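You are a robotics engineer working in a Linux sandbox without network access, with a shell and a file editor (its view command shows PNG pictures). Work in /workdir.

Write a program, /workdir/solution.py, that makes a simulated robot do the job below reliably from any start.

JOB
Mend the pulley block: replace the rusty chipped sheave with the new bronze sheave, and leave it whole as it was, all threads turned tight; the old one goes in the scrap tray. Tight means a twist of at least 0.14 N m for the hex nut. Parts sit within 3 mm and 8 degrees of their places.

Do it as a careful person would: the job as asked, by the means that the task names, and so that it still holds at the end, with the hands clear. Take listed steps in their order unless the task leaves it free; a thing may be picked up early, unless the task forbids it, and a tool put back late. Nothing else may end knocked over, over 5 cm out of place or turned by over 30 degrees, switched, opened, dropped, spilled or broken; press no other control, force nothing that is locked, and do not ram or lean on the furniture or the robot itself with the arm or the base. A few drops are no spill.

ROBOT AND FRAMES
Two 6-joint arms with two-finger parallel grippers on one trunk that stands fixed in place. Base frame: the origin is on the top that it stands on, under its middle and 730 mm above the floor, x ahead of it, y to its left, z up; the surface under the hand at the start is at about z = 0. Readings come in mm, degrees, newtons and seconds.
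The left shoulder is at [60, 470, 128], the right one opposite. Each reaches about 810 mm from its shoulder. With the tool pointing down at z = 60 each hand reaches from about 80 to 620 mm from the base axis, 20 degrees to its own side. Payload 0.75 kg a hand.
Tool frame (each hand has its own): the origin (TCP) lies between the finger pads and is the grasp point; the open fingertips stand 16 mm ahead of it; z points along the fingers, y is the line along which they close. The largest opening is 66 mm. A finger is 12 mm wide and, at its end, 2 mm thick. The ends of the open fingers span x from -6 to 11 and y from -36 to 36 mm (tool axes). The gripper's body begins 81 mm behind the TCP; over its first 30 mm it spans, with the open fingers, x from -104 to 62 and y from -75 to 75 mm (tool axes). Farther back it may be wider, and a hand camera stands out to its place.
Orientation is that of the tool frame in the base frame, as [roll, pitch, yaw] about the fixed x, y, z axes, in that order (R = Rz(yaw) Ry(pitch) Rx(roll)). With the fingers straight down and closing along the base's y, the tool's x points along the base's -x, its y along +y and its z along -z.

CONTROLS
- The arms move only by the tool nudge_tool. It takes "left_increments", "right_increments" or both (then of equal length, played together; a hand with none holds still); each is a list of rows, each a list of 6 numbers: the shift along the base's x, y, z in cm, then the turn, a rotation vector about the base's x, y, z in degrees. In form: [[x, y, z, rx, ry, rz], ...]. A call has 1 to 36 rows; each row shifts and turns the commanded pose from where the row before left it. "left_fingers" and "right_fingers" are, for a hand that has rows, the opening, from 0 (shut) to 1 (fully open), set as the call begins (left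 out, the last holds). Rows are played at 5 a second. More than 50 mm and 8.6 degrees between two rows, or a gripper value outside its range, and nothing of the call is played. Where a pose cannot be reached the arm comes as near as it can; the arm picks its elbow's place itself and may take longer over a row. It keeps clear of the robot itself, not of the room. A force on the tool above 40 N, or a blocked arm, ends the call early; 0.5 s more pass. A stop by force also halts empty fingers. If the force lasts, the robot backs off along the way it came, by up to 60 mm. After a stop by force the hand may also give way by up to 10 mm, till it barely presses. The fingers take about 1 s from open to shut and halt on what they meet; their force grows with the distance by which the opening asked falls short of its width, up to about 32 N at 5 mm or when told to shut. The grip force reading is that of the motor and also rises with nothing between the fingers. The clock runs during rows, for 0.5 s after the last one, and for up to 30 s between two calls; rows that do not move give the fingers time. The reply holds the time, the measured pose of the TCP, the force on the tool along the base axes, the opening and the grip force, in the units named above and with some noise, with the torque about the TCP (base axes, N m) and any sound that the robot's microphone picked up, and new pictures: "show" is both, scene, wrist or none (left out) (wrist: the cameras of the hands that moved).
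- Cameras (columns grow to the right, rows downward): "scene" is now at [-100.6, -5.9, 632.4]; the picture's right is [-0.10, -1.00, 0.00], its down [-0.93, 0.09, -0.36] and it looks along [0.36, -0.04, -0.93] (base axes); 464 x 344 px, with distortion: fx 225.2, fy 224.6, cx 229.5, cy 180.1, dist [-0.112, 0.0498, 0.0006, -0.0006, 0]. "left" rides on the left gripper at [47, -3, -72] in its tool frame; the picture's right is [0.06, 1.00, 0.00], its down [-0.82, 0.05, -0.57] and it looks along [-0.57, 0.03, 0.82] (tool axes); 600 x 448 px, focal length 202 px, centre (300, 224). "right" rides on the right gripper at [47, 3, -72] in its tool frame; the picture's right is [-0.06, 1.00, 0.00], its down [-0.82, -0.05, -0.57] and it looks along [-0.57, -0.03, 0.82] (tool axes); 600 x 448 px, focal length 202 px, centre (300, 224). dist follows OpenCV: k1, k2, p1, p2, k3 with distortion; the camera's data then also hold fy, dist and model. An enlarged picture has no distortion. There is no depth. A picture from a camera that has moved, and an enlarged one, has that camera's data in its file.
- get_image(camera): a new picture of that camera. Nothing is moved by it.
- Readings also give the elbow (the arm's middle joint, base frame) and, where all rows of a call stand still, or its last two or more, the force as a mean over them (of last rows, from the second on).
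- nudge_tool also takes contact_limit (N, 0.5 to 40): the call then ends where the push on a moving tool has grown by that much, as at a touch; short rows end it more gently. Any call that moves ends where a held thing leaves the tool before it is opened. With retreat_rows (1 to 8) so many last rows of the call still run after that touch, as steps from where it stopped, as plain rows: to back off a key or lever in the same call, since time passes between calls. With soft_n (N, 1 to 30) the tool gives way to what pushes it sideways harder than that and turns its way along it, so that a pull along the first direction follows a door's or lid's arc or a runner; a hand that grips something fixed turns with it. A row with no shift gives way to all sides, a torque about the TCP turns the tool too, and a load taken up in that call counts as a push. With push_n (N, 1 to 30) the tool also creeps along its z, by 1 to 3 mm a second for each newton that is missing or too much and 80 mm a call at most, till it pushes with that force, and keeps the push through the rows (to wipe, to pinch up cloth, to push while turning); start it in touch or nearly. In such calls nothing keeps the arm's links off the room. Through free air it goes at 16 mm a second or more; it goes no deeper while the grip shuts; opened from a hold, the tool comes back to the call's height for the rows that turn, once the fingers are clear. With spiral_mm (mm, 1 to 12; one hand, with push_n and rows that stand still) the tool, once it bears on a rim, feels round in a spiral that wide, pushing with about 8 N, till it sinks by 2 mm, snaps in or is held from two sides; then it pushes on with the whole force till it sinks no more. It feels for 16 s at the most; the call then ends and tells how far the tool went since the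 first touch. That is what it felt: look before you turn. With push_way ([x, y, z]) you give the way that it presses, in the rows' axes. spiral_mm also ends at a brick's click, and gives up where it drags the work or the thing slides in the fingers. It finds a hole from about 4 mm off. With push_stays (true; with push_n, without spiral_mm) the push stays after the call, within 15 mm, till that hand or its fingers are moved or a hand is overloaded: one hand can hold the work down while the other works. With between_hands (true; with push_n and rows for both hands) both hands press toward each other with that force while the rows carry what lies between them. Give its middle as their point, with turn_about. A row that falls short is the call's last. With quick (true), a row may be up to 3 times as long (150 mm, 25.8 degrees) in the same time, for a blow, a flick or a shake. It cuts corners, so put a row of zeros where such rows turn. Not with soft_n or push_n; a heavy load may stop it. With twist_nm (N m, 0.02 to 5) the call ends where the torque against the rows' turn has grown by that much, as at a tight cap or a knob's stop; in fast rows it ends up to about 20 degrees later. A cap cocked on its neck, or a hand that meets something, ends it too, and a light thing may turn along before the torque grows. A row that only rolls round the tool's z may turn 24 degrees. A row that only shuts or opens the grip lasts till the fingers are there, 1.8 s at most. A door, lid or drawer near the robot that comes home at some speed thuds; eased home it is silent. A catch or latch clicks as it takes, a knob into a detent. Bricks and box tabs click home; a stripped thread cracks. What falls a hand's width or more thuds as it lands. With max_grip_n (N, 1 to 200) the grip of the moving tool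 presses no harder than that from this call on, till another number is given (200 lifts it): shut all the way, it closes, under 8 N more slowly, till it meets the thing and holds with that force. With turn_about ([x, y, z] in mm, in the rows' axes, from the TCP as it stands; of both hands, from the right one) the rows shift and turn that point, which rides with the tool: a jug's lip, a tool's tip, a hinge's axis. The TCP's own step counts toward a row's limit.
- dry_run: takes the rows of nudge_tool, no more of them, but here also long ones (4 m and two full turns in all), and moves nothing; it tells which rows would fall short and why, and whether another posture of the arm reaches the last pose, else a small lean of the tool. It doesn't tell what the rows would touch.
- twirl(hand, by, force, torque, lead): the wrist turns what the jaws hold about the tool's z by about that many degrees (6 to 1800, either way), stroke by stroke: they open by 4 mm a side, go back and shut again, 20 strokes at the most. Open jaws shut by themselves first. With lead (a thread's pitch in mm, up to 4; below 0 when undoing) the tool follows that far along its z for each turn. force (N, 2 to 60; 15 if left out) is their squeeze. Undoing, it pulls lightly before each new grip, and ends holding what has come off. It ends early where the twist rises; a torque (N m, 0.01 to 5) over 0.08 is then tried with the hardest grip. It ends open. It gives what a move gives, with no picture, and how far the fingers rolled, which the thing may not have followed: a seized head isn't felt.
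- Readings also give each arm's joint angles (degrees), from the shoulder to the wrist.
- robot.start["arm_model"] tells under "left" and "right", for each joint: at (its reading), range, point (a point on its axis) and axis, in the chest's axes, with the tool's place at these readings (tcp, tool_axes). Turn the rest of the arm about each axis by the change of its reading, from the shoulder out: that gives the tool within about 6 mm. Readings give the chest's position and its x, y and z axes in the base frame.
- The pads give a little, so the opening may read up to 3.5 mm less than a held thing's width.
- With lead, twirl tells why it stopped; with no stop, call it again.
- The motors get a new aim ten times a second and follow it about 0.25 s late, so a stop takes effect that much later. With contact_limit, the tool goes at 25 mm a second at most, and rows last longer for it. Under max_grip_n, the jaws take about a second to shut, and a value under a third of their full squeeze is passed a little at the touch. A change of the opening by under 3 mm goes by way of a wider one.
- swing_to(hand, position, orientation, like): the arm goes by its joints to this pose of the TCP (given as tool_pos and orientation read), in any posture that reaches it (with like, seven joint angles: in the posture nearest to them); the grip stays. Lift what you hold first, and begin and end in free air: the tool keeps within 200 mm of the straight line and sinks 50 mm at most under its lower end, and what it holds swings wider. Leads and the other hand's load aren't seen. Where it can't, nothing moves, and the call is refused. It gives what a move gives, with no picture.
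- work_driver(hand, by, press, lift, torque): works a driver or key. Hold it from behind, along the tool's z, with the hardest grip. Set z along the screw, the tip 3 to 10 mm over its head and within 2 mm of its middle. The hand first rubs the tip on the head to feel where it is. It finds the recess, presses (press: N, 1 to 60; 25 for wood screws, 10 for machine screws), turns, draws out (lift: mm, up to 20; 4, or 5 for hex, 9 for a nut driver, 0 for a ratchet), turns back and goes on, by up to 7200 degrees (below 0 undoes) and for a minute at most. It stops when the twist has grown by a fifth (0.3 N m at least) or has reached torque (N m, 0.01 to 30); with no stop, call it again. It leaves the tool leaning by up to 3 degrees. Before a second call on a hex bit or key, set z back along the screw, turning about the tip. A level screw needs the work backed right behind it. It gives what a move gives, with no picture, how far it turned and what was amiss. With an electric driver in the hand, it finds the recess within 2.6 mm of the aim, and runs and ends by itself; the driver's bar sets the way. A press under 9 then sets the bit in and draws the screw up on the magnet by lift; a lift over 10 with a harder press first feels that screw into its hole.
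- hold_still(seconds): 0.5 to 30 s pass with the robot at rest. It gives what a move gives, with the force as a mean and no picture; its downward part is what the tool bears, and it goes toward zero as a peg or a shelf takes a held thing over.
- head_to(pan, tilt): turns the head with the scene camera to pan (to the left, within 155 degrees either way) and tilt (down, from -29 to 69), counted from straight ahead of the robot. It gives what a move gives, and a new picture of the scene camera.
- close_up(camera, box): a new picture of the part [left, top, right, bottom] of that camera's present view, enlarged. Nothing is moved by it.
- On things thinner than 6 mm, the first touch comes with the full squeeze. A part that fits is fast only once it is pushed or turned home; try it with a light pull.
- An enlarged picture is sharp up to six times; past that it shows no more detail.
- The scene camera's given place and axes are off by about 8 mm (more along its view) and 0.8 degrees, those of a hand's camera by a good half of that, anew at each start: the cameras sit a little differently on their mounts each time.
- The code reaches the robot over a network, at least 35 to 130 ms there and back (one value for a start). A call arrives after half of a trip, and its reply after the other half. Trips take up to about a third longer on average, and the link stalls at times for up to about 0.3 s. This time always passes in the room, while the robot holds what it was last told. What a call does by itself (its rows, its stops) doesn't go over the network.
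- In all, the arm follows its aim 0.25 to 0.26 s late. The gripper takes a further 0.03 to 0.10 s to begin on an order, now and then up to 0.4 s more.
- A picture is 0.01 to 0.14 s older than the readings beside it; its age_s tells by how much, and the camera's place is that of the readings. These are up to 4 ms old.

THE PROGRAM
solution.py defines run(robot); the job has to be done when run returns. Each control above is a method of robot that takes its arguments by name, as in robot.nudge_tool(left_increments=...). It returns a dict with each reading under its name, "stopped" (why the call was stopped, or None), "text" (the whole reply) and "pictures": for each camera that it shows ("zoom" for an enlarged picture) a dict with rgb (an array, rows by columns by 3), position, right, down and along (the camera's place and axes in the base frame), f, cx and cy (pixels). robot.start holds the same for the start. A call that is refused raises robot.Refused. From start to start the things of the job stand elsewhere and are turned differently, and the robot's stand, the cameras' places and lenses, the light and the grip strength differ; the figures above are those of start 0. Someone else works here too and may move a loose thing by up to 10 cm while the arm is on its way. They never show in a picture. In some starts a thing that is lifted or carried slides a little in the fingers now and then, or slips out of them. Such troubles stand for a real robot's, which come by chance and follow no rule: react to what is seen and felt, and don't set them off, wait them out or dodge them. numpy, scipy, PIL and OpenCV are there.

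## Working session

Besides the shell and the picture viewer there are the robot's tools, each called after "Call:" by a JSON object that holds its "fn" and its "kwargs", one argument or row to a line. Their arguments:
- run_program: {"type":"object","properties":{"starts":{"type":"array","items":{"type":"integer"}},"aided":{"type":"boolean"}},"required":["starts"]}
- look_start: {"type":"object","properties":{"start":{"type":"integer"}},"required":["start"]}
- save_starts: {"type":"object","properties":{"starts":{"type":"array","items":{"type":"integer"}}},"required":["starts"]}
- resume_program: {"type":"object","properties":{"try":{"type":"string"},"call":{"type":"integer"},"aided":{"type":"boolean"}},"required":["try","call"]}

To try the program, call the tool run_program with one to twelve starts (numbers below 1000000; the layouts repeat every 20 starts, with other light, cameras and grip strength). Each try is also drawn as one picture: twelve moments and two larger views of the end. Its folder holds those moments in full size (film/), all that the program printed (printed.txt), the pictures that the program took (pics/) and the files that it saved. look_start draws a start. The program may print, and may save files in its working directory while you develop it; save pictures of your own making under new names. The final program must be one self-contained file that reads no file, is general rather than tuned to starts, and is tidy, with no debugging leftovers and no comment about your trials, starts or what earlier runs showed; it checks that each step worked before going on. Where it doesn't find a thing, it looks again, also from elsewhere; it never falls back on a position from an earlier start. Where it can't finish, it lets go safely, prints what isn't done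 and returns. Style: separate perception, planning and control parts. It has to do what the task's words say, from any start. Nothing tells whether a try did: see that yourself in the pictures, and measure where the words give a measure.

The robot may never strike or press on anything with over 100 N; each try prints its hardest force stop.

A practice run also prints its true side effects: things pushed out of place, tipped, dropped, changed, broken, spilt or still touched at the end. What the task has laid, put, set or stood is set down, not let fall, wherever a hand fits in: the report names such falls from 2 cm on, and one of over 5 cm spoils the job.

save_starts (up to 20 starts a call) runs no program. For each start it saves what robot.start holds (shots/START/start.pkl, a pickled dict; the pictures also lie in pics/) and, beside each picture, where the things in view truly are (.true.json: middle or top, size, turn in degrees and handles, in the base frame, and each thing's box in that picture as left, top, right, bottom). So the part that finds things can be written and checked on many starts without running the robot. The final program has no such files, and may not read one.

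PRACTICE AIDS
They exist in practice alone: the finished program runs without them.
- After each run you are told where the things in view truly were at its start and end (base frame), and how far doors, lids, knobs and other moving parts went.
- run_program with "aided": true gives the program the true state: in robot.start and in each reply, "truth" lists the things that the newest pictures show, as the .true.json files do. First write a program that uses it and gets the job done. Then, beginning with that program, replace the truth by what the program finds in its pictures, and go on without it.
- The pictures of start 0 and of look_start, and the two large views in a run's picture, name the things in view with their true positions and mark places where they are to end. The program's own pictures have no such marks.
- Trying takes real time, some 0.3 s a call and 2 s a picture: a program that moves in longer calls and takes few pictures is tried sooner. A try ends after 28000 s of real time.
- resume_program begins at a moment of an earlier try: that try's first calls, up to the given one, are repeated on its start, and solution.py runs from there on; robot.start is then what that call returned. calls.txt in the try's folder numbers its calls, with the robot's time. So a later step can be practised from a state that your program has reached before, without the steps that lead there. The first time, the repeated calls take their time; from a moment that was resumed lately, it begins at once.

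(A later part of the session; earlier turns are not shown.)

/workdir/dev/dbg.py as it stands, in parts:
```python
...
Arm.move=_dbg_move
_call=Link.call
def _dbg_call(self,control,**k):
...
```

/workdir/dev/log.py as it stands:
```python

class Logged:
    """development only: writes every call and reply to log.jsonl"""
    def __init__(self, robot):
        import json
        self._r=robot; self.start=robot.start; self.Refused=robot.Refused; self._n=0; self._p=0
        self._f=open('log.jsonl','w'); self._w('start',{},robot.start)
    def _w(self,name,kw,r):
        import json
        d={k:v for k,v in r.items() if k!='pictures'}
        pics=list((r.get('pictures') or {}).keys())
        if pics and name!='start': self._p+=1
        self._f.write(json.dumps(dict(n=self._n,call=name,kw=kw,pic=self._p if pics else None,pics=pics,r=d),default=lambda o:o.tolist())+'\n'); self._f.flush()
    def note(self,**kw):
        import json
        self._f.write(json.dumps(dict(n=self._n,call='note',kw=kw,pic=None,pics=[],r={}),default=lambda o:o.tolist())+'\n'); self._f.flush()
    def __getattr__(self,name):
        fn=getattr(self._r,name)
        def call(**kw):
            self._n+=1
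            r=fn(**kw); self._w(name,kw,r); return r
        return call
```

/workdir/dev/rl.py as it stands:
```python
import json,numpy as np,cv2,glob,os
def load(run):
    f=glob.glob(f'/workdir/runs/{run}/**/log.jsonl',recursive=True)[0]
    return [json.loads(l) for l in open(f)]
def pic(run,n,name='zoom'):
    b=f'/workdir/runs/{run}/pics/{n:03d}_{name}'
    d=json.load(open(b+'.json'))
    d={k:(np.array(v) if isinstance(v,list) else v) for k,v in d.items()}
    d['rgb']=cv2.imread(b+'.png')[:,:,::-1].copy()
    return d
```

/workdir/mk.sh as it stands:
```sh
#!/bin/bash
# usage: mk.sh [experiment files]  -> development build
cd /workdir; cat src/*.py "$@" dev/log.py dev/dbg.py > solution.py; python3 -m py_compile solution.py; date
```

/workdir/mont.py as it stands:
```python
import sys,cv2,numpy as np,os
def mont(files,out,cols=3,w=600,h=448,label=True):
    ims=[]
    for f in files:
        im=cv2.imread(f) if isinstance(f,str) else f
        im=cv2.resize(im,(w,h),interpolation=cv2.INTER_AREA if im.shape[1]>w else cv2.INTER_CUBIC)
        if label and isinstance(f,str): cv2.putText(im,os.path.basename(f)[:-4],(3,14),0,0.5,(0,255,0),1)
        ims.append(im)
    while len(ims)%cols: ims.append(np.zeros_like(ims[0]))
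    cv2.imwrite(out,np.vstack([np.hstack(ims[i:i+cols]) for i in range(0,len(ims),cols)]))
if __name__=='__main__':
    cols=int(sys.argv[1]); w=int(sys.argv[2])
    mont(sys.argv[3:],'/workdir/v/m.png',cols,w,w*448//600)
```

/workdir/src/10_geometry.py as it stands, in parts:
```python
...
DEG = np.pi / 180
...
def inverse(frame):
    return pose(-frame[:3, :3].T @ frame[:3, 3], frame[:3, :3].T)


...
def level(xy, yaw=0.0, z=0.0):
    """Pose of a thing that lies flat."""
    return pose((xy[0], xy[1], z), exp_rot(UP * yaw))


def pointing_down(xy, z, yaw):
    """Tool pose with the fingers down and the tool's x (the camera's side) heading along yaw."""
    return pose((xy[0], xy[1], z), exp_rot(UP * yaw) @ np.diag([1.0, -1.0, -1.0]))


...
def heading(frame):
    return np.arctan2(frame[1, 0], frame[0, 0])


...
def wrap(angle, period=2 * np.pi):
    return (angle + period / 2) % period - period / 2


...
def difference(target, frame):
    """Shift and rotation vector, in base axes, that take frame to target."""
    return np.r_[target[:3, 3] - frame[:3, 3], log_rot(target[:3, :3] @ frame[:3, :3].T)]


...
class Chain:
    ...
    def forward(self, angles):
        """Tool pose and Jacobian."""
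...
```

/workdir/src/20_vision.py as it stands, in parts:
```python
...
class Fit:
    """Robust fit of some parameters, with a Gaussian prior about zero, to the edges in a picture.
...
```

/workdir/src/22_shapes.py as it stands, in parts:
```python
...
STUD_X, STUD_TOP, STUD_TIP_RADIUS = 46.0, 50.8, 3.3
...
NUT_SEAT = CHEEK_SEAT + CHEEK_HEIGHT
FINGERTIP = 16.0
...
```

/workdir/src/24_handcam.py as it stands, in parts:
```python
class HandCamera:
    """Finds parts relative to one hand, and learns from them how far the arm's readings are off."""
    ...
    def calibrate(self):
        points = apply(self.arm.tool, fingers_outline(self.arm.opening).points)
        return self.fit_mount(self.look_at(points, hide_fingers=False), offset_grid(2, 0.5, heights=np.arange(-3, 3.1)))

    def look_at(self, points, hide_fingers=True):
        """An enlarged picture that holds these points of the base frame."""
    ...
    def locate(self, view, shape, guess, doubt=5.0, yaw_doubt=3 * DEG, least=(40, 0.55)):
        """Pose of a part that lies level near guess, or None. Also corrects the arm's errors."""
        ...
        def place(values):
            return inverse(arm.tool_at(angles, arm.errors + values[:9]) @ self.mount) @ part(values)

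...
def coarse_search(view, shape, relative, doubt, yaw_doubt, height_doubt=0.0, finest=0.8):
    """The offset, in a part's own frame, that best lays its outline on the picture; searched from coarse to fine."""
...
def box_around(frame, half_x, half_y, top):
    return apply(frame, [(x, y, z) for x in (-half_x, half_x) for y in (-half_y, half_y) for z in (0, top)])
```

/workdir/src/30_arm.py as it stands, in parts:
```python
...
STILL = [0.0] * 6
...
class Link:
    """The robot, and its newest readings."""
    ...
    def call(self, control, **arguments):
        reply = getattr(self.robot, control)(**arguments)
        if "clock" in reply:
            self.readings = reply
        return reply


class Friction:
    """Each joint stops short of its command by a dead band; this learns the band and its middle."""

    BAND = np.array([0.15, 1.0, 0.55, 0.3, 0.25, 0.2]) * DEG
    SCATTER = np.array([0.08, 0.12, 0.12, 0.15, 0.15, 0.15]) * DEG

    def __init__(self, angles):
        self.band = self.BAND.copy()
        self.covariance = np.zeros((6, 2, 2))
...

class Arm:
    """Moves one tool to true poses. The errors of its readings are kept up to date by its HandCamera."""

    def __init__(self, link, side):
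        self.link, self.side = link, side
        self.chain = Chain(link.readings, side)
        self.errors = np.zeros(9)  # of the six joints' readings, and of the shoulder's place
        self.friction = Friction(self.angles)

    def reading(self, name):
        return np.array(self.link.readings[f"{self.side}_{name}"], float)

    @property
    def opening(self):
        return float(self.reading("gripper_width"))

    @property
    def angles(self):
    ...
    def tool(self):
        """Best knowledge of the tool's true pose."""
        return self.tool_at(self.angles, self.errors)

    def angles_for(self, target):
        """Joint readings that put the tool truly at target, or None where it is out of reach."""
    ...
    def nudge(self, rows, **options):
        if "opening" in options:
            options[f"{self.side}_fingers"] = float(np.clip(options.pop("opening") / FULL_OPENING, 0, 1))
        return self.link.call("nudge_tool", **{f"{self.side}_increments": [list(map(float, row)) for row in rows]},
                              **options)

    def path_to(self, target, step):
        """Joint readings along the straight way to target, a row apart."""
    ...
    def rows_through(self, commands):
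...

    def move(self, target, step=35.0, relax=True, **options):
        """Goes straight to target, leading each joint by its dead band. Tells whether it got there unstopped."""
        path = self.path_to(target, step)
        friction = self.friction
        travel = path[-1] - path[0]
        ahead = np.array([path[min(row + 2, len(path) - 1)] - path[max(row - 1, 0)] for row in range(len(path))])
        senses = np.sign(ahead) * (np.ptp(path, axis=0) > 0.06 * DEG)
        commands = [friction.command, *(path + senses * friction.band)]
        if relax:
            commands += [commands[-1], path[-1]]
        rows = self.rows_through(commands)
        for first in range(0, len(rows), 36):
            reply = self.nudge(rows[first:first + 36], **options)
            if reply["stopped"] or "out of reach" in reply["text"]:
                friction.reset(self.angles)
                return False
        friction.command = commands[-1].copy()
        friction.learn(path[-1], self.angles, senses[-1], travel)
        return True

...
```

Call:
{"fn": "run_program", "kwargs": {
  "starts": [9],
  "aided": true
}}

```text
start 9: the program ran to its end; ended at 227 s after 36 calls; force stops 0; side effects: none; picture: runs/005_start9/film.png
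truly, at the start (base frame, mm): hook block middle [302.0, -101.0, 26.0], turned -72.0 degrees; new bronze sheave middle [110.0, 154.0, 10.0], turned -43.0 degrees; upper cheek middle [286.0, -57.0, 35.0], turned -72.0 degrees; hex nut middle [272.0, -13.0, 44.0], turned -72.0 degrees; hex nut middle [300.0, -101.0, 44.0], turned -72.0 degrees; scrap top [242.0, -312.0, 4.0], turned -82.0 degrees; spanner middle [258.0, 67.0, 4.0], turned -6.0 degrees; scrap tray middle [242.0, -312.0, 13.0], turned -82.0 degrees; pulley block leaflet middle [582.0, -132.0, 133.0], turned -75.0 degrees
truly, at the end (base frame, mm): hook block middle [302.0, -100.0, 26.0], turned -72.0 degrees; new bronze sheave middle [110.0, 154.0, 10.0], turned -43.0 degrees; upper cheek middle [286.0, -56.0, 35.0], turned -72.0 degrees; hex nut middle [272.0, -12.0, 44.0], turned -72.0 degrees; hex nut middle [300.0, -100.0, 49.0], turned 0.0 degrees; rusty chipped sheave middle [286.0, -56.0, 17.0], turned -72.0 degrees; scrap top [242.0, -312.0, 4.0], turned -82.0 degrees; spanner middle [258.0, 67.0, 4.0], turned -6.0 degrees; scrap tray middle [242.0, -312.0, 13.0], turned -82.0 degrees; pulley block leaflet middle [582.0, -132.0, 133.0], turned -75.0 degrees
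0, -12.0, 44.0], -72.0), ('hex nut', [300.0, -100.0, 45.0], -43.0)]
40.1 [ 299.46 -103.99   60.52] [  56.58   21.77   93.16    2.17   64.25 -148.33]
[('hook block', [302.0, -100.0, 26.0], -72.0), ('hex nut', [272.0, -12.0, 44.0], -72.0), ('hex nut', [300.0, -100.0, 47.0], 176.0)]
40.1 [ 299.37 -104.15   61.64] [  56.48   21.69   93.05    2.41   64.51 -151.69]
[('hook block', [302.0, -100.0, 26.0], -72.0), ('hex nut', [272.0, -12.0, 44.0], -72.0), ('hex nut', [300.0, -100.0, 49.0], 0.0)]
cpu 4.6
```

```bash
cd /workdir; R=runs/$(ls runs | tail -1); cat $R/out.txt; ls $R
```

```text
   [0] fit <lambda> n=142 share=0.97
   [1] l move to [250. 400. 250.] err [-1.3  1.9 11.4] [-1.  -0.1 -0.3] F [ 1.8 -2.1  3. ] w 66.0 
   [2] r move to [286. -57. 120.] err [-1.9 -2.7 -9. ] [-1.   1.4  0. ] F [-0.7  0.8 -1. ] w 66.0 
   [3] fit <lambda> n=144 share=0.99
True [ 48.09   3.36 -70.39]
   [4] fit closed_block_outline n=328 share=0.92
[285.12 -60.59   0.  ] -73.25068080066114 [ 0.18 -0.28 -0.05 -2.11  1.41  0.08] [-0.05  0.1   0.29]
   [5] r move to [285.1 -60.6 100. ] err [-3.8 -2.2  8. ] [-2.5  1.  -0.1] F [ -6.  -10.1  -1.6] w 66.0 
   [6] fit closed_block_outline n=321 share=0.90
[285.09 -61.09   0.  ] -73.32354063359796 [ 0.17 -0.29 -0.03 -2.12  1.39  0.06] [-0.05  0.1   0.31]
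   [7] r move to [ 298.3 -105.2   81.5] err [-3.5 -1.2 -3.4] [-1.7  0.9 -0.1] F [-2.2 -4.8 -3.1] w 29.9 
   [8] r move to [ 298.3 -105.2   81.5] err [-0.  -0.7 -0.3] [-0.2  0.2 -0. ] F [-3.8 -6.6 -1.9] w 29.9 
   [9] r move to [ 298.3 -105.2   81.5] err [0.9 1.1 2.4] [-0.  -0.1  0.3] F [-2.3 -3.2 -2.6] w 29.9 
   [10] r move to [ 298.3 -105.2   81.5] err [0.9 0.6 3.1] [-0.1 -0.1  0.2] F [-4.8 -7.  -2.8] w 29.9 
   [11] r move to [ 298.3 -105.2   81.5] err [-0.9 -1.1  0.2] [-0.3  0.2 -0.1] F [-3.  -5.8 -2.2] w 29.9 
   [12] fit closed_block_outline n=210 share=0.87
[285.26 -61.71   0.  ] -73.05061416101519 [ 0.18 -0.42  0.16 -2.19  1.27 -0.2 ] [-0.05  0.12  0.03]
   [13] fit nut_outline n=70 share=0.93
nut [ 0.29 -0.16] 29.86232821986988 in tool [ 0.78  1.77 40.89]
   [14] r move to [ 298.7 -105.7   68.5] err [-0.9 -2.  -5.5] [-1.4 -0.1 -0.1] F [-1.3 -3.6 -4. ] w 29.9 
   [15] r move to [ 298.7 -105.7   68.5] err [ 1.5 -0.3  1.5] [-0.6 -0.4  0.3] F [-3.6 -5.6 -1.9] w 29.9 
   [16] r move to [ 298.7 -105.7   68.5] err [ 1.1 -0.3  1.9] [-0.3 -0.2  0. ] F [-3.7 -6.3 -3.1] w 29.9 
   [17] r move to [ 298.7 -105.7   68.5] err [-0.1  0.4  2.1] [-0.4 -0.1  0.2] F [-3.7 -5.6 -4.7] w 29.9 
   [18] r move to [ 298.7 -105.7   68.5] err [-0.1 -0.7  0.3] [-0.3 -0.1 -0. ] F [-4.2 -5.4 -2.8] w 29.9 
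   [19] fit closed_block_outline n=215 share=0.87
[285.63 -61.03   0.  ] -72.99273499558596 [ 0.18 -0.19 -0.16 -2.24  1.44 -0.33] [-0.07  0.08 -0.08]
   [20] fit nut_outline n=65 share=0.93
nut [ 0.38 -0.54] -30.044175824576556 in tool [ 0.85 -0.34 27.94]
   [21] r move to [ 299.1 -105.    57.3] err [ 2.4 -0.1  2.9] [-0.  -0.5  0. ] F [-4.4 -7.5 -1.7] w 29.9 
   [22] r move to [ 299.1 -105.    57.3] err [1.1 0.9 0.4] [-0.1 -0.3  0. ] F [ 1.2  1.8 -1.3] w 29.9 
   [23] r move to [ 299.1 -105.    57.3] err [ 0.3 -0.2  0.3] [ 0.  -0.2 -0.2] F [-1.4 -2.  -2. ] w 29.9 
   [24] fit closed_block_outline n=202 share=0.87
[285.84 -61.53   0.  ] -73.06257689127784 [ 0.18 -0.22 -0.1  -2.22  1.46 -0.28] [-0.06  0.09  0.  ]
   [25] fit nut_outline n=56 share=0.80
nut [ 0.41 -0.26] -31.385230624548253 in tool [-0.05  0.01 17.12]
11.9 [ 299.03 -105.55   58.56]
   [28] twirl t=98.3: fingers rolled: -360.0 | strokes: 5 | stopped: None
60.5 [ 300.88 -104.64   59.45] [  56.33   21.88   93.21    2.28   64.09 -109.79]
   [30] get_image t=None: taken | stopped: None
[('hook block', [302.0, -100.0, 26.0], -72.0), ('hex nut', [272.0, -12.0, 44.0], -72.0), ('hex nut', [300.0, -100.0, 45.0], -43.0)]
   [31] twirl t=163.1: fingers rolled: -581.0 | strokes: 6 | stopped: None
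40.1 [ 299.46 -103.99   60.52] [  56.58   21.77   93.16    2.17   64.25 -148.33]
   [33] get_image t=None: taken | stopped: None
[('hook block', [302.0, -100.0, 26.0], -72.0), ('hex nut', [272.0, -12.0, 44.0], -72.0), ('hex nut', [300.0, -100.0, 47.0], 176.0)]
   [34] twirl t=226.5: fingers rolled: -541.0 | strokes: 5 | stopped: None
40.1 [ 299.37 -104.15   61.64] [  56.48   21.69   93.05    2.41   64.51 -151.69]
   [36] get_image t=None: taken | stopped: None
[('hook block', [302.0, -100.0, 26.0], -72.0), ('hex nut', [272.0, -12.0, 44.0], -72.0), ('hex nut', [300.0, -100.0, 49.0], 0.0)]
cpu 4.6
calls.txt
film
film.png
fit_000_001.jpg
fit_003_002.jpg
fit_004_003.jpg
fit_006_004.jpg
fit_012_005.jpg
fit_013_006.jpg
fit_019_007.jpg
fit_020_008.jpg
fit_024_009.jpg
fit_025_010.jpg
log.jsonl
out.txt
pics
printed.txt
solution.py
```

```bash
cd /workdir/runs/005_start9; python3 /workdir/mont.py 4 450 fit_012* fit_013* fit_024* fit_025* $(ls pics/*zoom.png | tail -4); cat calls.txt | sed -n 20,36p | tr '\n' ';'
```

```text
20 32.8 s close_up;21 34.2 s nudge_tool;22 35.6 s nudge_tool;23 36.9 s nudge_tool;24 37.0 s close_up;25 37.2 s close_up;26 38.4 s nudge_tool;27 38.5 s close_up;28 98.3 s twirl;29 98.3 s close_up;30 98.4 s get_image;31 163.1 s twirl;32 163.2 s close_up;33 163.2 s get_image;34 226.5 s twirl;35 226.6 s close_up;36 226.6 s get_image;
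```

View /workdir/v/m.png

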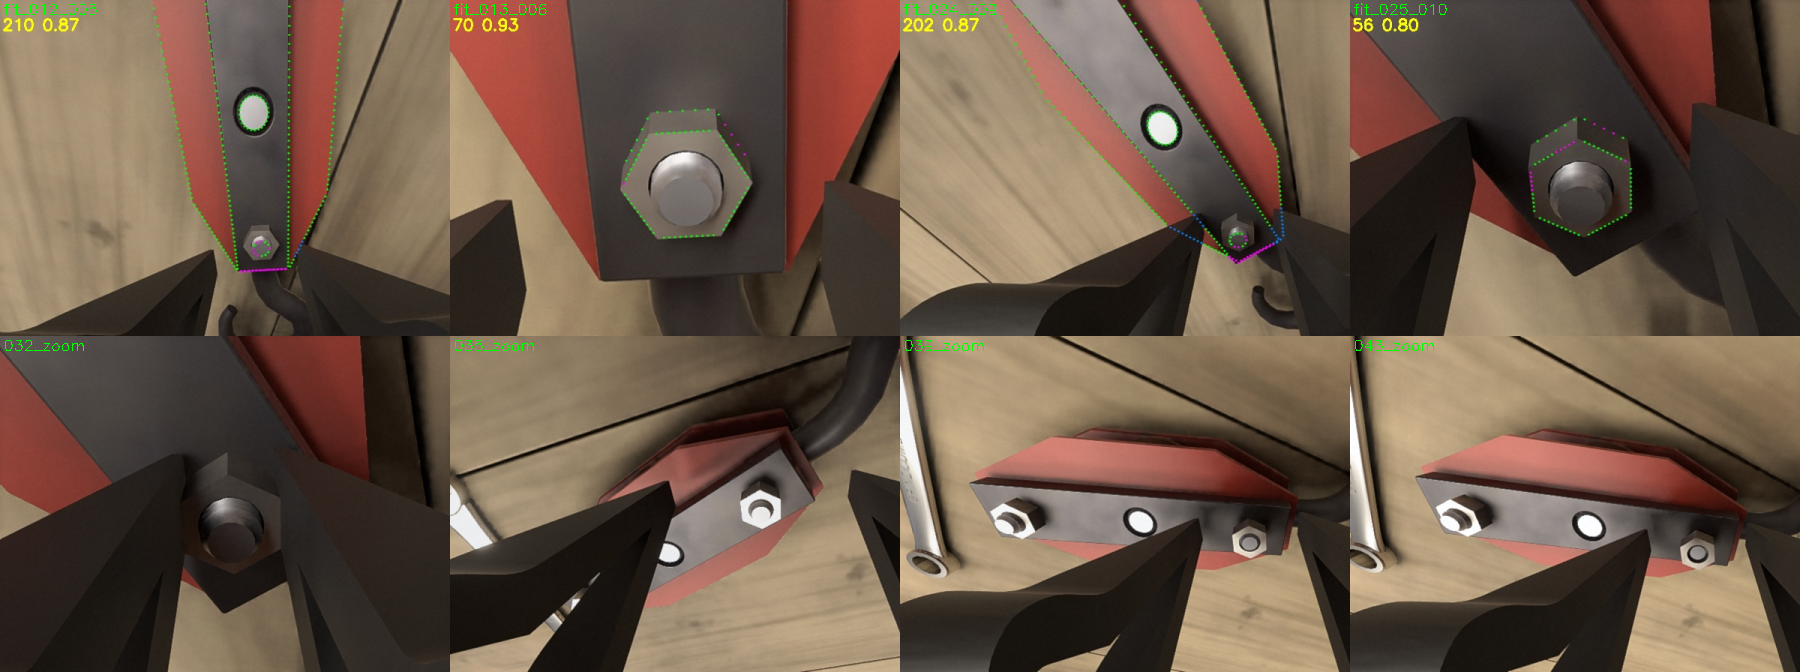

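```bash
cd /workdir && cat > dev/ex5.py <<'E'
def run(robot):
    link=Link(robot)
    arms=[Arm(link,'left'),Arm(link,'right')]
    cmd={}
    for a,s in zip(arms,(1,-1)):
        r=link.call('swing_to',hand=a.side,position=[280,s*300,200],orientation=[180,0,180])
        cmd[a.side]=a.angles_for(pointing_down((280,s*300),200,np.pi))
        print(a.tool[:3,3],(cmd[a.side]-a.angles)/DEG)
    print(robot.dry_run(right_increments=[[0,0,0,0,0,5]])['text'])
    print(robot.dry_run(right_increments=[[60,0,0,0,0,0]])['text'])
    def go(qs,n=None):
        rows={}
        n=int(max(np.abs(q-cmd[a.side]).max() for a,q in zip(arms,qs))/(5*DEG))+1
        for a,q in zip(arms,qs):
            rows[a.side]=[list(map(float,r)) for r in a.rows_through(np.linspace(cmd[a.side],q,n+1))]
        m=max(map(len,rows.values()))+1
        link.call('nudge_tool',**{k+'_increments':v+[STILL]*(m-len(v)) for k,v in rows.items()})
        for a,q in zip(arms,qs):
            robot.note(side=a.side,cmd=q,q=a.angles,dq=q-cmd[a.side]); cmd[a.side]=q
    for r,az,z in [(280,-40,200),(250,-40,100),(350,-40,100),(450,-35,100),(520,-40,90),(560,-40,90),(580,-40,80),(450,-35,200),(350,-70,100),(200,-70,100),(280,-40,200)]:
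        qs=[a.angles_for(pointing_down((60+r*np.cos(az*DEG),s*(470+r*np.sin(az*DEG))),z,np.pi)) for a,s in zip(arms,(1,-1))]
        go(qs)
        for k in (1,-1,1,-1):
            go([q+k*np.array([1.2,-1.5,1.5,1.2,1.2,1.5])*DEG*(1+.1*np.random.rand(6)) for q in qs])
E
./mk.sh dev/ex5.py
```

```text
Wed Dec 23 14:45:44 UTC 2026
```

Call:
{"fn": "run_program", "kwargs": {
  "starts": [17,5,7,37],
  "aided": true
}}

```text
start 17: the program ran to its end; ended at 68 s after 59 calls; force stops 0; side effects: none; picture: runs/006_start17/film.png
truly, at the start (base frame, mm): hook block middle [147.0, -119.0, 26.0], turned -98.0 degrees; new bronze sheave middle [218.0, 246.0, 10.0], turned 88.0 degrees; upper cheek middle [152.0, -73.0, 35.0], turned -98.0 degrees; rusty chipped sheave middle [152.0, -73.0, 17.0], turned -98.0 degrees; scrap top [304.0, -258.0, 4.0], turned -94.0 degrees; spanner middle [415.0, 25.0, 4.0], turned -16.0 degrees; scrap tray middle [304.0, -258.0, 13.0], turned -94.0 degrees; pulley block leaflet middle [686.0, -100.0, 133.0], turned -90.0 degrees
truly, at the end (base frame, mm): hook block middle [147.0, -119.0, 26.0], turned -98.0 degrees; new bronze sheave middle [218.0, 246.0, 10.0], turned 88.0 degrees; upper cheek middle [152.0, -73.0, 35.0], turned -98.0 degrees; scrap top [304.0, -258.0, 4.0], turned -94.0 degrees; scrap tray middle [304.0, -258.0, 13.0], turned -94.0 degrees; spanner middle [415.0, 25.0, 4.0], turned -16.0 degrees; pulley block leaflet middle [686.0, -100.0, 133.0], turned -90.0 degrees
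[280.11 297.77 193.11] [-0.34 -1.5   0.08 -0.02 -0.19 -0.39]
[ 282.08 -299.7   193.28] [ 0.18 -1.5   0.12  0.04 -0.13  0.3 ]
every row is in reach
right hand would fall short: row 1 (row 1: the arm is stretched; short by 305.0 mm and 0.0 degrees; no clear posture reaches the last pose from here)
cpu 0.4

start 5: the program ran to its end; ended at 68 s after 59 calls; force stops 0; side effects: none; picture: runs/006_start5/film.png
truly, at the start (base frame, mm): hook block middle [173.0, 77.0, 26.0], turned -87.0 degrees; new bronze sheave middle [320.0, 94.0, 10.0], turned 106.0 degrees; upper cheek middle [169.0, 123.0, 35.0], turned -87.0 degrees; rusty chipped sheave middle [169.0, 123.0, 17.0], turned -87.0 degrees; scrap top [339.0, -123.0, 4.0], turned -124.0 degrees; scrap tray middle [339.0, -123.0, 13.0], turned -124.0 degrees; spanner middle [315.0, 274.0, 4.0], turned -4.0 degrees; pulley block leaflet middle [671.0, 131.0, 133.0], turned -98.0 degrees
truly, at the end (base frame, mm): hook block middle [173.0, 77.0, 26.0], turned -87.0 degrees; new bronze sheave middle [320.0, 94.0, 10.0], turned 106.0 degrees; upper cheek middle [169.0, 123.0, 35.0], turned -87.0 degrees; scrap top [339.0, -123.0, 4.0], turned -124.0 degrees; spanner middle [315.0, 274.0, 4.0], turned -4.0 degrees; scrap tray middle [339.0, -123.0, 13.0], turned -124.0 degrees; pulley block leaflet middle [671.0, 131.0, 133.0], turned -98.0 degrees
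[281.53 299.33 193.69] [ 0.06 -1.48  0.17  0.03 -0.25  0.26]
[ 280.43 -298.47  194.01] [-0.11 -1.3   0.06 -0.12 -0.15 -0.08]
every row is in reach
right hand would fall short: row 1 (row 1: the arm is stretched; short by 305.0 mm and 0.0 degrees; no clear posture reaches the last pose from here)
cpu 0.4

start 7: the program ran to its end; ended at 69 s after 59 calls; force stops 0; side effects: none; picture: runs/006_start7/film.png
truly, at the start (base frame, mm): hook block middle [383.0, 5.0, 26.0], turned -57.0 degrees; new bronze sheave middle [244.0, 367.0, 10.0], turned 128.0 degrees; upper cheek middle [356.0, 43.0, 35.0], turned -57.0 degrees; hex nut middle [331.0, 82.0, 44.0], turned -57.0 degrees; hex nut middle [381.0, 4.0, 44.0], turned -57.0 degrees; rusty chipped sheave middle [356.0, 43.0, 17.0], turned -57.0 degrees; scrap top [239.0, -224.0, 4.0], turned -98.0 degrees; spanner middle [303.0, 234.0, 4.0], turned 38.0 degrees; scrap tray middle [239.0, -224.0, 13.0], turned -98.0 degrees; pulley block leaflet middle [650.0, 102.0, 133.0], turned -86.0 degrees
truly, at the end (base frame, mm): hook block middle [383.0, 5.0, 26.0], turned -57.0 degrees; new bronze sheave middle [244.0, 367.0, 10.0], turned 128.0 degrees; upper cheek middle [356.0, 43.0, 35.0], turned -57.0 degrees; hex nut middle [331.0, 82.0, 44.0], turned -57.0 degrees; hex nut middle [381.0, 4.0, 44.0], turned -57.0 degrees; rusty chipped sheave middle [356.0, 43.0, 17.0], turned -57.0 degrees; scrap top [239.0, -224.0, 4.0], turned -98.0 degrees; spanner middle [303.0, 234.0, 4.0], turned 38.0 degrees; scrap tray middle [239.0, -224.0, 13.0], turned -98.0 degrees; pulley block leaflet middle [650.0, 102.0, 133.0], turned -86.0 degrees
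[281.31 298.05 193.68] [-0.19 -1.72  0.39  0.06 -0.42 -0.08]
[ 280.91 -298.36  193.34] [-0.18 -1.46  0.08  0.04 -0.1  -0.36]
every row is in reach
right hand would fall short: row 1 (row 1: the arm is stretched; short by 305.0 mm and 0.0 degrees; no clear posture reaches the last pose from here)
cpu 0.4

start 37: the program ran to its end; ended at 66 s after 59 calls; force stops 0; side effects: none; picture: runs/006_start37/film.png
truly, at the start (base frame, mm): hook block middle [147.0, -119.0, 26.0], turned -98.0 degrees; new bronze sheave middle [218.0, 246.0, 10.0], turned 88.0 degrees; upper cheek middle [152.0, -73.0, 35.0], turned -98.0 degrees; scrap top [304.0, -258.0, 4.0], turned -94.0 degrees; spanner middle [415.0, 25.0, 4.0], turned -16.0 degrees; scrap tray middle [304.0, -258.0, 13.0], turned -94.0 degrees; pulley block leaflet middle [686.0, -100.0, 133.0], turned -90.0 degrees
truly, at the end (base frame, mm): hook block middle [147.0, -119.0, 26.0], turned -98.0 degrees; new bronze sheave middle [218.0, 246.0, 10.0], turned 88.0 degrees; upper cheek middle [152.0, -73.0, 35.0], turned -98.0 degrees; scrap top [304.0, -258.0, 4.0], turned -94.0 degrees; scrap tray middle [304.0, -258.0, 13.0], turned -94.0 degrees; spanner middle [415.0, 25.0, 4.0], turned -16.0 degrees; pulley block leaflet middle [686.0, -100.0, 133.0], turned -90.0 degrees
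[281.12 298.35 193.45] [-0.1  -1.5   0.15 -0.04 -0.15 -0.07]
[ 282.21 -299.15  193.39] [ 0.1  -1.59  0.22  0.06 -0.16  0.21]
every row is in reach
right hand would fall short: row 1 (row 1: the arm is stretched; short by 305.0 mm and 0.0 degrees; no clear posture reaches the last pose from here)
cpu 0.4
```

```bash
cd /workdir; cat runs/006_start17/out.txt; cd dev; python3 - <<'E'
from rl import *
np.set_printoptions(precision=2,suppress=True,linewidth=200)
for run in ['006_start17','006_start5']:
  L=load(run)
  for side in('left','right'):
    N=[e['kw'] for e in L if e['call']=='note' and e['kw']['side']==side]
    print(run,side,L[0]['r'][side+'_joint angles'])
    for k in range(0,len(N),5):
        d=np.degrees([np.array(n['cmd'])-n['q'] for n in N[k+1:k+5]])
        p=d[2];m=(d[1]+d[3])/2
        print('  q',np.degrees(N[k]['q'])[[1,2]].round(0),'c',(p+m)/2,'d',abs(p-m)/2,'rep',d[1]-d[3])
E
```

```text
[280.11 297.77 193.11] [-0.34 -1.5   0.08 -0.02 -0.19 -0.39]
[ 282.08 -299.7   193.28] [ 0.18 -1.5   0.12  0.04 -0.13  0.3 ]
every row is in reach
right hand would fall short: row 1 (row 1: the arm is stretched; short by 305.0 mm and 0.0 degrees; no clear posture reaches the last pose from here)
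cpu 0.4
006_start17 left [63.5, 38.2, 0.0, 34.4, 0.0, 108.2, 63.4]
  q [-13. 111.] c [-0.12 -0.73 -0.41  0.02  0.14 -0.16] d [0.24 0.9  0.49 0.1  0.38 0.13] rep [ 0.1   0.07  0.04  0.08 -0.23  0.21]
  q [-13. 131.] c [ 0.07 -0.7  -0.54  0.21  0.17 -0.04] d [0.24 0.68 0.32 0.18 0.35 0.27] rep [-0.13 -0.07 -0.11 -0.01  0.17 -0.14]
  q [  3. 112.] c [ 0.14 -1.15 -0.13  0.12  0.03  0.22] d [0.16 0.91 0.37 0.13 0.38 0.14] rep [-0.13 -0.31  0.18 -0.04 -0.03 -0.13]
  q [21. 87.] c [-0.2  -1.37 -0.28 -0.06 -0.03 -0.12] d [0.13 1.12 0.27 0.2  0.31 0.09] rep [ 0.01 -0.03 -0.13  0.01  0.33 -0.03]
  q [36. 64.] c [ 0.07 -1.89 -0.27 -0.07  0.07  0.06] d [0.14 1.35 0.4  0.   0.24 0.05] rep [ 0.03 -0.52  0.96 -0.01 -0.41 -0.2 ]
  q [47. 44.] c [-0.13 -1.38 -0.77  0.17  0.09 -0.18] d [0.08 1.44 0.69 0.18 0.01 0.09] rep [ 0.02 -0.49  0.7   0.14 -0.28  0.02]
  q [56. 30.] c [ 0.05 -1.22 -1.42 -0.03  0.64  0.12] d [0.13 0.92 0.48 0.13 0.86 0.27] rep [-0.07 -0.2   0.53  0.31 -0.32 -0.11]
  q [21. 71.] c [-0.13 -1.46 -0.38  0.05  0.11 -0.11] d [0.1  1.24 0.65 0.23 0.11 0.  ] rep [-0.22 -0.35  0.8   0.35 -0.51 -0.39]
  q [  5. 111.] c [-0.05 -0.98 -0.49 -0.01  0.13 -0.08] d [0.1  0.89 0.33 0.15 0.38 0.1 ] rep [-0.27 -0.18  0.2   0.15 -0.24 -0.53]
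  q [-23. 139.] c [-0.24 -0.55 -0.3  -0.04  0.04 -0.23] d [0.01 0.77 0.42 0.26 0.32 0.03] rep [-0.26 -0.05  0.02  0.05 -0.09 -0.27]
  q [-15. 112.] c [-0.09 -0.5  -0.65  0.09  0.12  0.  ] d [0.1  0.73 0.38 0.23 0.33 0.01] rep [ 0.03 -0.23  0.19  0.11 -0.05 -0.05]
006_start17 right [36.5, -8.7, 0.0, 79.4, 0.0, 109.9, 36.3]
  q [-13. 111.] c [-0.09 -0.8  -0.32  0.   -0.12 -0.05] d [0.35 0.87 0.53 0.01 0.26 0.47] rep [ 0.15  0.12 -0.54 -0.17  0.28  0.66]
  q [-13. 131.] c [ 0.12 -0.58 -0.61 -0.12  0.25  0.19] d [0.02 0.81 0.56 0.32 0.21 0.01] rep [ 0.19  0.37  0.31 -0.02 -0.66  0.19]
  q [  3. 112.] c [ 0.11 -0.76 -0.68  0.03  0.05  0.18] d [0.11 0.99 0.42 0.35 0.31 0.09] rep [ 0.22 -0.15  0.06 -0.09 -0.27  0.43]
  q [21. 87.] c [-0.1  -1.36 -0.09 -0.01 -0.21 -0.14] d [0.1  0.93 0.37 0.26 0.32 0.2 ] rep [-0.09 -0.   -0.26 -0.01  0.33 -0.12]
  q [36. 64.] c [-0.01 -1.46 -0.5  -0.12  0.1  -0.02] d [0.15 1.12 0.19 0.04 0.3  0.14] rep [ 0.17  0.14  0.05 -0.34 -0.06  0.22]
  q [47. 44.] c [ 0.06 -1.4  -0.76  0.04  0.07  0.02] d [0.04 1.4  0.56 0.12 0.2  0.13] rep [-0.22 -0.38  0.76  0.22 -0.73 -0.31]
  q [57. 28.] c [ 0.03 -2.38  1.02 -0.07 -0.54  0.02] d [0.08 1.12 0.18 0.16 0.4  0.06] rep [-0.16  1.99 -3.57  0.46  1.81 -0.01]
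  q [21. 70.] c [-0.11 -1.3  -0.49 -0.04  0.03 -0.04] d [0.11 1.26 0.66 0.16 0.17 0.28] rep [-0.1   0.02 -0.11  0.1   0.04  0.2 ]
  q [  6. 111.] c [ 0.15 -1.18 -0.3  -0.02  0.12  0.18] d [0.21 0.89 0.42 0.1  0.2  0.15] rep [-0.37  0.01  0.02  0.04  0.02 -0.57]
  q [-24. 140.] c [ 0.28 -0.24 -0.45 -0.18 -0.13  0.35] d [0.07 0.71 0.46 0.18 0.4  0.01] rep [-0.09 -0.21  0.16 -0.08  0.11 -0.2 ]
  q [-15. 112.] c [-0.12 -0.68 -0.36 -0.11 -0.15  0.06] d [0.15 0.71 0.32 0.07 0.47 0.33] rep [ 0.13  0.36 -0.4  -0.19  0.19  0.03]
006_start5 left [36.5, -9.2, 0.0, 81.4, 0.0, 108.2, 36.3]
  q [-14. 111.] c [ 0.05 -0.62 -0.42  0.03  0.02  0.01] d [0.15 0.8  0.44 0.11 0.21 0.07] rep [ 0.27 -0.28  0.27 -0.   -0.21  0.34]
  q [-13. 131.] c [ 0.   -0.71 -0.28  0.05  0.02 -0.14] d [0.01 0.7  0.45 0.22 0.09 0.04] rep [-0.02 -0.07 -0.07 -0.04  0.07  0.07]
  q [  3. 112.] c [ 0.16 -0.85 -0.39  0.13 -0.06  0.17] d [0.08 0.86 0.34 0.25 0.29 0.2 ] rep [-0.17  0.33 -0.13  0.35  0.01 -0.24]
  q [21. 87.] c [-0.06 -1.46 -0.22  0.01  0.08  0.  ] d [0.13 1.12 0.45 0.02 0.26 0.08] rep [ 0.17 -0.    0.05 -0.17 -0.17  0.26]
  q [36. 64.] c [-0.08 -1.9   0.27  0.09 -0.37 -0.05] d [0.1  1.32 0.6  0.07 0.12 0.18] rep [ 0.06  0.05 -0.   -0.18 -0.09  0.31]
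  q [48. 43.] c [-0.04 -1.6  -0.57  0.1   0.44 -0.06] d [0.12 1.08 0.03 0.08 0.36 0.16] rep [-0.09 -0.14  0.5   0.09 -0.27 -0.09]
  q [56. 29.] c [ 0.08 -1.29 -1.07 -0.    0.45  0.04] d [0.1  1.12 0.02 0.01 0.32 0.36] rep [ 0.1  -0.22  0.43 -0.04 -0.06  0.13]
  q [21. 71.] c [ 0.03 -1.19 -0.64  0.04  0.14  0.08] d [0.09 0.96 0.23 0.13 0.35 0.22] rep [ 0.16  0.28 -0.44 -0.09  0.42  0.28]
  q [  5. 111.] c [-0.07 -0.97 -0.13  0.07 -0.28 -0.17] d [0.16 0.98 0.61 0.07 0.04 0.25] rep [-0.09 -0.22  0.16 -0.01 -0.07 -0.25]
  q [-22. 138.] c [ 0.22 -3.77  2.27  1.01  0.73  0.25] d [0.14 0.36 0.25 0.32 0.2  0.24] rep [-0.17  1.18 -0.84 -0.87 -0.96 -0.24]
  q [-11. 108.] c [-1.55 -4.05  3.07  0.79  0.62 -1.09] d [0.15 0.74 0.34 0.1  0.26 0.13] rep [-0.08 -0.03 -0.09 -0.29  0.23 -0.  ]
006_start5 right [63.7, 40.3, 0.0, 30.7, 0.1, 109.9, 63.6]
  q [-14. 111.] c [-0.01 -0.78 -0.25 -0.01 -0.09 -0.07] d [0.06 0.71 0.37 0.25 0.29 0.04] rep [-0.21 -0.11  0.16  0.39 -0.09 -0.08]
  q [-14. 131.] c [ 0.06 -0.54 -0.43 -0.07  0.05 -0.06] d [0.01 0.63 0.36 0.18 0.29 0.09] rep [ 0.22 -0.31  0.5  -0.27 -0.54  0.14]
  q [  3. 112.] c [ 0.04 -0.95 -0.32  0.12 -0.01 -0.06] d [0.08 0.75 0.33 0.23 0.4  0.13] rep [-0.08 -0.04 -0.04 -0.03  0.06 -0.05]
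  q [21. 87.] c [-0.04 -1.51 -0.08  0.03 -0.08 -0.08] d [0.15 1.02 0.37 0.11 0.26 0.22] rep [ 0.11 -0.18  0.41  0.04  0.11  0.43]
  q [36. 65.] c [ 0.04 -1.53 -0.25  0.12 -0.04 -0.  ] d [0.1  1.17 0.38 0.37 0.37 0.11] rep [-0.13 -0.4   0.61  0.2  -0.41 -0.24]
  q [48. 43.] c [ 0.01 -1.8  -0.03  0.09 -0.12  0.  ] d [0.02 1.21 0.33 0.34 0.44 0.14] rep [-0.05 -0.2   0.4   0.15 -0.27  0.06]
  q [56. 29.] c [-0.   -1.78 -0.19  0.12 -0.12 -0.03] d [0.11 0.86 0.5  0.16 0.88 0.16] rep [-0.04  0.42 -0.68  0.15  0.42 -0.18]
  q [20. 71.] c [ 0.02 -1.44 -0.19 -0.11 -0.    0.1 ] d [0.13 1.16 0.62 0.2  0.15 0.27] rep [ 0.    0.01 -0.03  0.21  0.13 -0.1 ]
  q [  5. 111.] c [-0.02 -1.08 -0.26 -0.05 -0.07 -0.  ] d [0.19 0.9  0.45 0.17 0.2  0.16] rep [-0.18  0.02 -0.07  0.09  0.05 -0.1 ]
  q [-22. 138.] c [ 1.03 -4.37  2.42  0.73  0.93  0.89] d [0.42 0.7  0.29 0.32 0.38 0.48] rep [-0.94  1.81 -1.32 -0.43 -0.67 -1.01]
  q [-11. 108.] c [-1.16 -4.85  3.33  0.79  0.91 -0.88] d [0.17 0.78 0.31 0.28 0.51 0.14] rep [-0.01 -0.26  0.38 -0.04 -0.25 -0.08]
```

```bash
cd /workdir; grep -h nudge runs/006_start*/out.txt | cut -c1-420; python3 - <<'E'
import json
for l in open('runs/005_start9/log.jsonl'):
    e=json.loads(l)
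    if e['call']=='twirl': print(e['r']['text']); break
E
```

```text
   [50] nudge_tool t=57.8: the right upper arm leant on something, up to 62 N | hardest press of base, trunk or arm so far: 62 N | stops so far: 1 | stopped in row 8 (right hand): the arm was blocked (upper arm on something outside); the commanded pose is now the measured one | stopped: stopped in row 8 (right hand): the arm was blocked (upper arm on something outside); the commanded pose is now the measured one
   [51] nudge_tool t=58.8: the right upper arm leant on something, up to 17 N | hardest press of base, trunk or arm so far: 62 N | stops so far: 1 | stopped: None
   [52] nudge_tool t=59.8: the right upper arm leant on something, up to 24 N | hardest press of base, trunk or arm so far: 62 N | stops so far: 1 | stopped: None
   [53] nudge_tool t=60.9: the right upper arm leant on something, up to 39 N | hardest press of base, trunk or arm so far: 62 N | stops so far: 2 | stopped in row 2 (right hand): the arm was blocked (upper arm on something outside); the commanded pose is now the measured one | stopped: stopped in row 2 (right hand): the arm was blocked (upper arm on something outside); the commanded pose is now the measured one
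   [54] nudge_tool t=61.8: the right upper arm leant on something, up to 6 N | hardest press of base, trunk or arm so far: 62 N | stops so far: 2 | stopped: None
   [55] nudge_tool t=63.8: hardest press of base, trunk or arm so far: 62 N | stops so far: 2 | stopped: None
   [56] nudge_tool t=64.8: hardest press of base, trunk or arm so far: 62 N | stops so far: 2 | stopped: None
   [57] nudge_tool t=65.8: hardest press of base, trunk or arm so far: 62 N | stops so far: 2 | stopped: None
   [58] nudge_tool t=66.7: hardest press of base, trunk or arm so far: 62 N | stops so far: 2 | stopped: None
   [59] nudge_tool t=67.7: hardest press of base, trunk or arm so far: 62 N | stops so far: 2 | stopped: None
clock: 98.3
left_tool_pos: [248.2, 401.9, 260.8]
left_orientation: [-178.9, 0.1, 179.8]
left_wrist_force: [0.5, -1.1, 0.0]
left_mean force: [0.23, -0.18, 0.04]
left_wrist_torque: [0.01, 0.02, 0.02]
left_gripper_width: 66.0
left_grip_force: 0.0
left_joint angles: [18.8, -30.0, 0.0, 111.7, 1.0, 97.8, 18.8]
left_elbow: [-33.2, 501.9, 418.1]
right_tool_pos: [298.7, -98.1, 57.4]
right_orientation: [-178.5, 1.7, -14.9]
right_wrist_force: [-1.4, -3.2, -1.1]
right_mean force: [-1.58, -2.25, -1.15]
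right_wrist_torque: [0.14, -0.17, 0.01]
right_gripper_width: 60.5
right_grip_force: 0.0
right_joint angles: [56.4, 21.9, 0.0, 93.2, 2.3, 64.1, -109.8]
right_elbow: [152.0, -330.9, 383.9]
chest position: [-0.1, 0.3, 128.0]
chest axes: [[1.0, 0.0, 0.0], [0.0, 1.0, 0.0], [0.0, 0.0, 1.0]]
head pan, tilt: [0.5, 62.4]
fingers rolled: -360.0
strokes: 5
```

```bash
cd /workdir && python3 - <<'E'
s=open('src/30_arm.py').read()
a=s.index('class Friction:'); b=s.index('class Arm:')
s=s[:a]+s[b:]
s=s.replace("""        self.friction = Friction(self.angles)
""","""        self.load = 0.0  # weight in the hand, N
        self.extra_sag = np.zeros(6)
        self.command = None  # the joint command in force, where it is known
""")
a=s.index('    def move(self')
s=s[:a]+'''    def sag(self, angles):
        """How far beyond each joint its command must lie to just bear the weight."""
        levers = self.chain.forward(angles)[1][2]
        return levers * (self.SAG + self.load * self.GIVE) + self.extra_sag

    def band(self, angles):
        """How far each joint stops short of its command by friction."""
        return self.BAND + 0.53 * self.SAG * np.abs(self.chain.forward(angles)[1][2])

    def synchronise(self):
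        """Gives the arm a known command where it stands. Only in free air."""
        angles = self.angles
        command = angles + self.sag(angles)
        frame = self.chain.forward(command)[0]
        self.link.call("swing_to", hand=self.side, position=frame[:3, 3].tolist(),
                       orientation=Rotation.from_matrix(frame[:3, :3]).as_euler("xyz", degrees=True).tolist(),
                       like=self.reading("joint angles").tolist())
        self.command = command

    def play(self, aims, **options):
        """Sends the joints' aims (sag not included), a row apart. Tells whether all rows were played."""
        commands = [aim + self.sag(aim) for aim in aims]
        rows = self.rows_through([self.command] + commands)
        for first in range(0, len(rows), 36):
            reply = self.nudge(rows[first:first + 36], **options)
            if reply["stopped"] or "out of reach" in reply["text"]:
                self.command = self.angles
                return False
        self.command = commands[-1]
        return True

    def move(self, target, step=35.0, **options):
        """Goes straight to target, leading each joint by its friction. Tells whether it got there unstopped."""
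        path = self.path_to(target, step)
        ahead = np.array([path[min(row + 2, len(path) - 1)] - path[max(row - 1, 0)] for row in range(len(path))])
        senses = np.sign(ahead) * (np.ptp(path, axis=0) > 0.08 * DEG)
        aims = [angles + sense * self.band(angles) for angles, sense in zip(path, senses)]
        return self.play(aims + [aims[-1], path[-1]], **options)

    def trim(self, target, tolerance):
        """One fine step toward target, by those few joints that promise the best result.

        A stuck joint cannot creep, so each of them backs off a little and slides up to its place.
        """
        angles = self.angles
        miss = difference(target, self.tool) / tolerance
        jacobian = self.chain.forward(angles)[1] / tolerance[:, None]
        best = np.inf, None
        for choice in range(1, 64):
            used = (choice >> np.arange(6)) & 1 == 1
            change = np.zeros(6)
            change[used] = np.linalg.lstsq(jacobian[:, used], miss, rcond=None)[0]
            cost = ((miss - jacobian @ change) ** 2).sum() + 0.4 * ((jacobian * self.SCATTER)[:, used] ** 2).sum()
            best = min(best, (cost, change), key=lambda pair: pair[0])
        change = best[1]
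        sense = np.where(np.abs(change) > self.RUN_UP, np.sign(change), change != 0)
        goal, lead = angles + change, sense * self.band(angles)
        run_up = np.where(np.abs(change) > self.RUN_UP, angles + lead, goal - sense * 1.6 * self.RUN_UP - lead)
        return self.play([run_up, run_up, goal + lead - sense * self.RUN_UP, goal + lead, goal + lead, goal])

    def settle(self, target, across=0.5, along=1.0, lean=0.8 * DEG, tries=6):
        """Trims until the tool is this near to target."""
        tolerance = np.array([across, across, along, lean, lean, lean])
        for _ in range(tries):
            miss = difference(target, self.tool) / tolerance
            if max(np.hypot(*miss[:2]), abs(miss[2]), np.hypot(*miss[3:5]), abs(miss[5])) < 1:
                return True
            self.trim(target, tolerance)
        return False

    def roll(self, turn, step=23.5 * DEG, lead_in=(), **options):
        """Turns the last joint alone."""
        count = int(np.ceil(abs(turn) / step))
        row = np.r_[0, 0, 0, self.chain.forward(self.command)[1][3:, 5] * turn / count / DEG]
        reply = self.nudge([*lead_in] + [row] * count, **options)
        if reply["stopped"]:
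            self.command = self.angles
        else:
            self.command[5] += turn
        return not reply["stopped"]

    def set_fingers(self, opening, **options):
        self.nudge([STILL], opening=opening, **options)
        return self.opening

'''
s=s.replace('''HandCamera."""

''','''HandCamera."""

    SAG = np.array([0, 0.003, 0.0012, 0, 0, 0]) * DEG  # per mm of the tool's lever about the joint
    GIVE = np.array([0, 0.00035, 0.0002, 0, 0, 0]) * DEG  # the same, per newton of load
    BAND = np.array([0.12, 0.35, 0.25, 0.17, 0.28, 0.15]) * DEG
    SCATTER = np.array([0.09, 0.15, 0.18, 0.13, 0.15, 0.15]) * DEG
    RUN_UP = np.array([0.4, 0.5, 0.6, 0.6, 0.6, 0.6]) * DEG

''',1)
open('src/30_arm.py','w').write(s)
s=open('dev/dbg.py').read()
s=s.replace("_call=Link.call",'''_trim=Arm.trim
def _dbg_trim(self,target,*a,**k):
    q=self.angles; ok=_trim(self,target,*a,**k); d=difference(self.tool,target)
    print(f"   [{_ROBOT[0]._n}] {self.side[0]} trim err {np.round(d[:3],1)} {np.round(d[3:]/DEG,1)} dq {np.round((self.angles-q)/DEG,1)}",'' if ok else 'STOP')
    return ok
Arm.trim=_dbg_trim
_call=Link.call''')
open('dev/dbg.py','w').write(s)
E
cat > dev/ex6.py <<'E'
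def run(robot):
    link=Link(robot)
    T={t['name']:t for t in robot.start['truth']}['upper cheek']; B=level(T['centre'],T['yaw']*DEG)
    L=Arm(link,'left'); A=Arm(link,'right'); cam=HandCamera(link,A)
    L.synchronise(); A.synchronise()
    L.move(pointing_down((300,400),250,np.pi))
    yaw=heading(B)
    A.move(pointing_down(B[:3,3],110,yaw))
    print(cam.calibrate(), cam.mount[:3,3])
    v=cam.look_at(box_around(B,85,50,50))
    B=cam.locate(v,closed_block_outline,B,25,9*DEG); print(B[:3,3],heading(B)/DEG,A.errors[:6]/DEG,A.errors[6:])
    S=B@level((STUD_X,0),0,NUT_SEAT)
    # choose yaw such that j6 is ~ +140
    q=A.angles_for(pointing_down(S[:3,3],70,yaw)); yaw-=140*DEG-q[5]
    for h in (15,0.8):
        tgt=pointing_down(S[:3,3],NUT_SEAT+FINGERTIP+h,yaw)
        A.move(tgt,opening=30,step=35 if h>5 else 5); A.settle(tgt,0.4,0.6)
        v=cam.look_at(box_around(B,72,35,50))
        B=cam.locate(v,closed_block_outline,B); print(B[:3,3],heading(B)/DEG,A.errors[:6]/DEG,A.errors[6:])
        S=B@level((STUD_X,0),0,NUT_SEAT)
        v=cam.look_at(box_around(S,14,14,10)); rel=inverse(v.camera)@S
        f=coarse_search(v,nut_outline,rel,1.0,30*DEG,finest=0.4)
        fit=Fit(v,nut_outline,lambda x:rel@level(x[:2],x[2]),np.diag([1,1,1.]),[f[0,3],f[1,3],heading(f)],(0.8,0.5,0.3))
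        S=S@level(fit.values[:2],fit.values[2])
        print('nut',fit.values[:2],fit.values[2]/DEG,'in tool',(inverse(A.tool)@S)[:3,3])
        yaw+=wrap(heading(S)-yaw,60*DEG)
    def tr(): return [(t['name'][:4],t['centre'],t['yaw'],t['tilt']) for t in link.call('get_image',camera='right')['truth'] if t['name'] in('hex nut','hook block')]
    A.set_fingers(21)
    for k in range(13):
        tgt=pointing_down(S[:3,3],NUT_SEAT+FINGERTIP+0.8+min(10.5,k*1.25*300/360),yaw)
        A.settle(tgt,0.8,1.0)
        w=A.set_fingers(0); p=A.tool[:3,3]
        A.roll(-300*DEG)
        print(k,w,p,'->',A.opening,A.tool[:3,3],A.angles/DEG,A.reading('wrist_force'),A.reading('wrist_torque'),link.readings['clock'])
        A.set_fingers(21)
        A.roll(300*DEG)
        print('   ',A.tool[:3,3],tr())
        cam.look_at(box_around(S,14,14,20))
E
./mk.sh dev/ex6.py
```

```text
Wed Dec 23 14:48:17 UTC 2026
```

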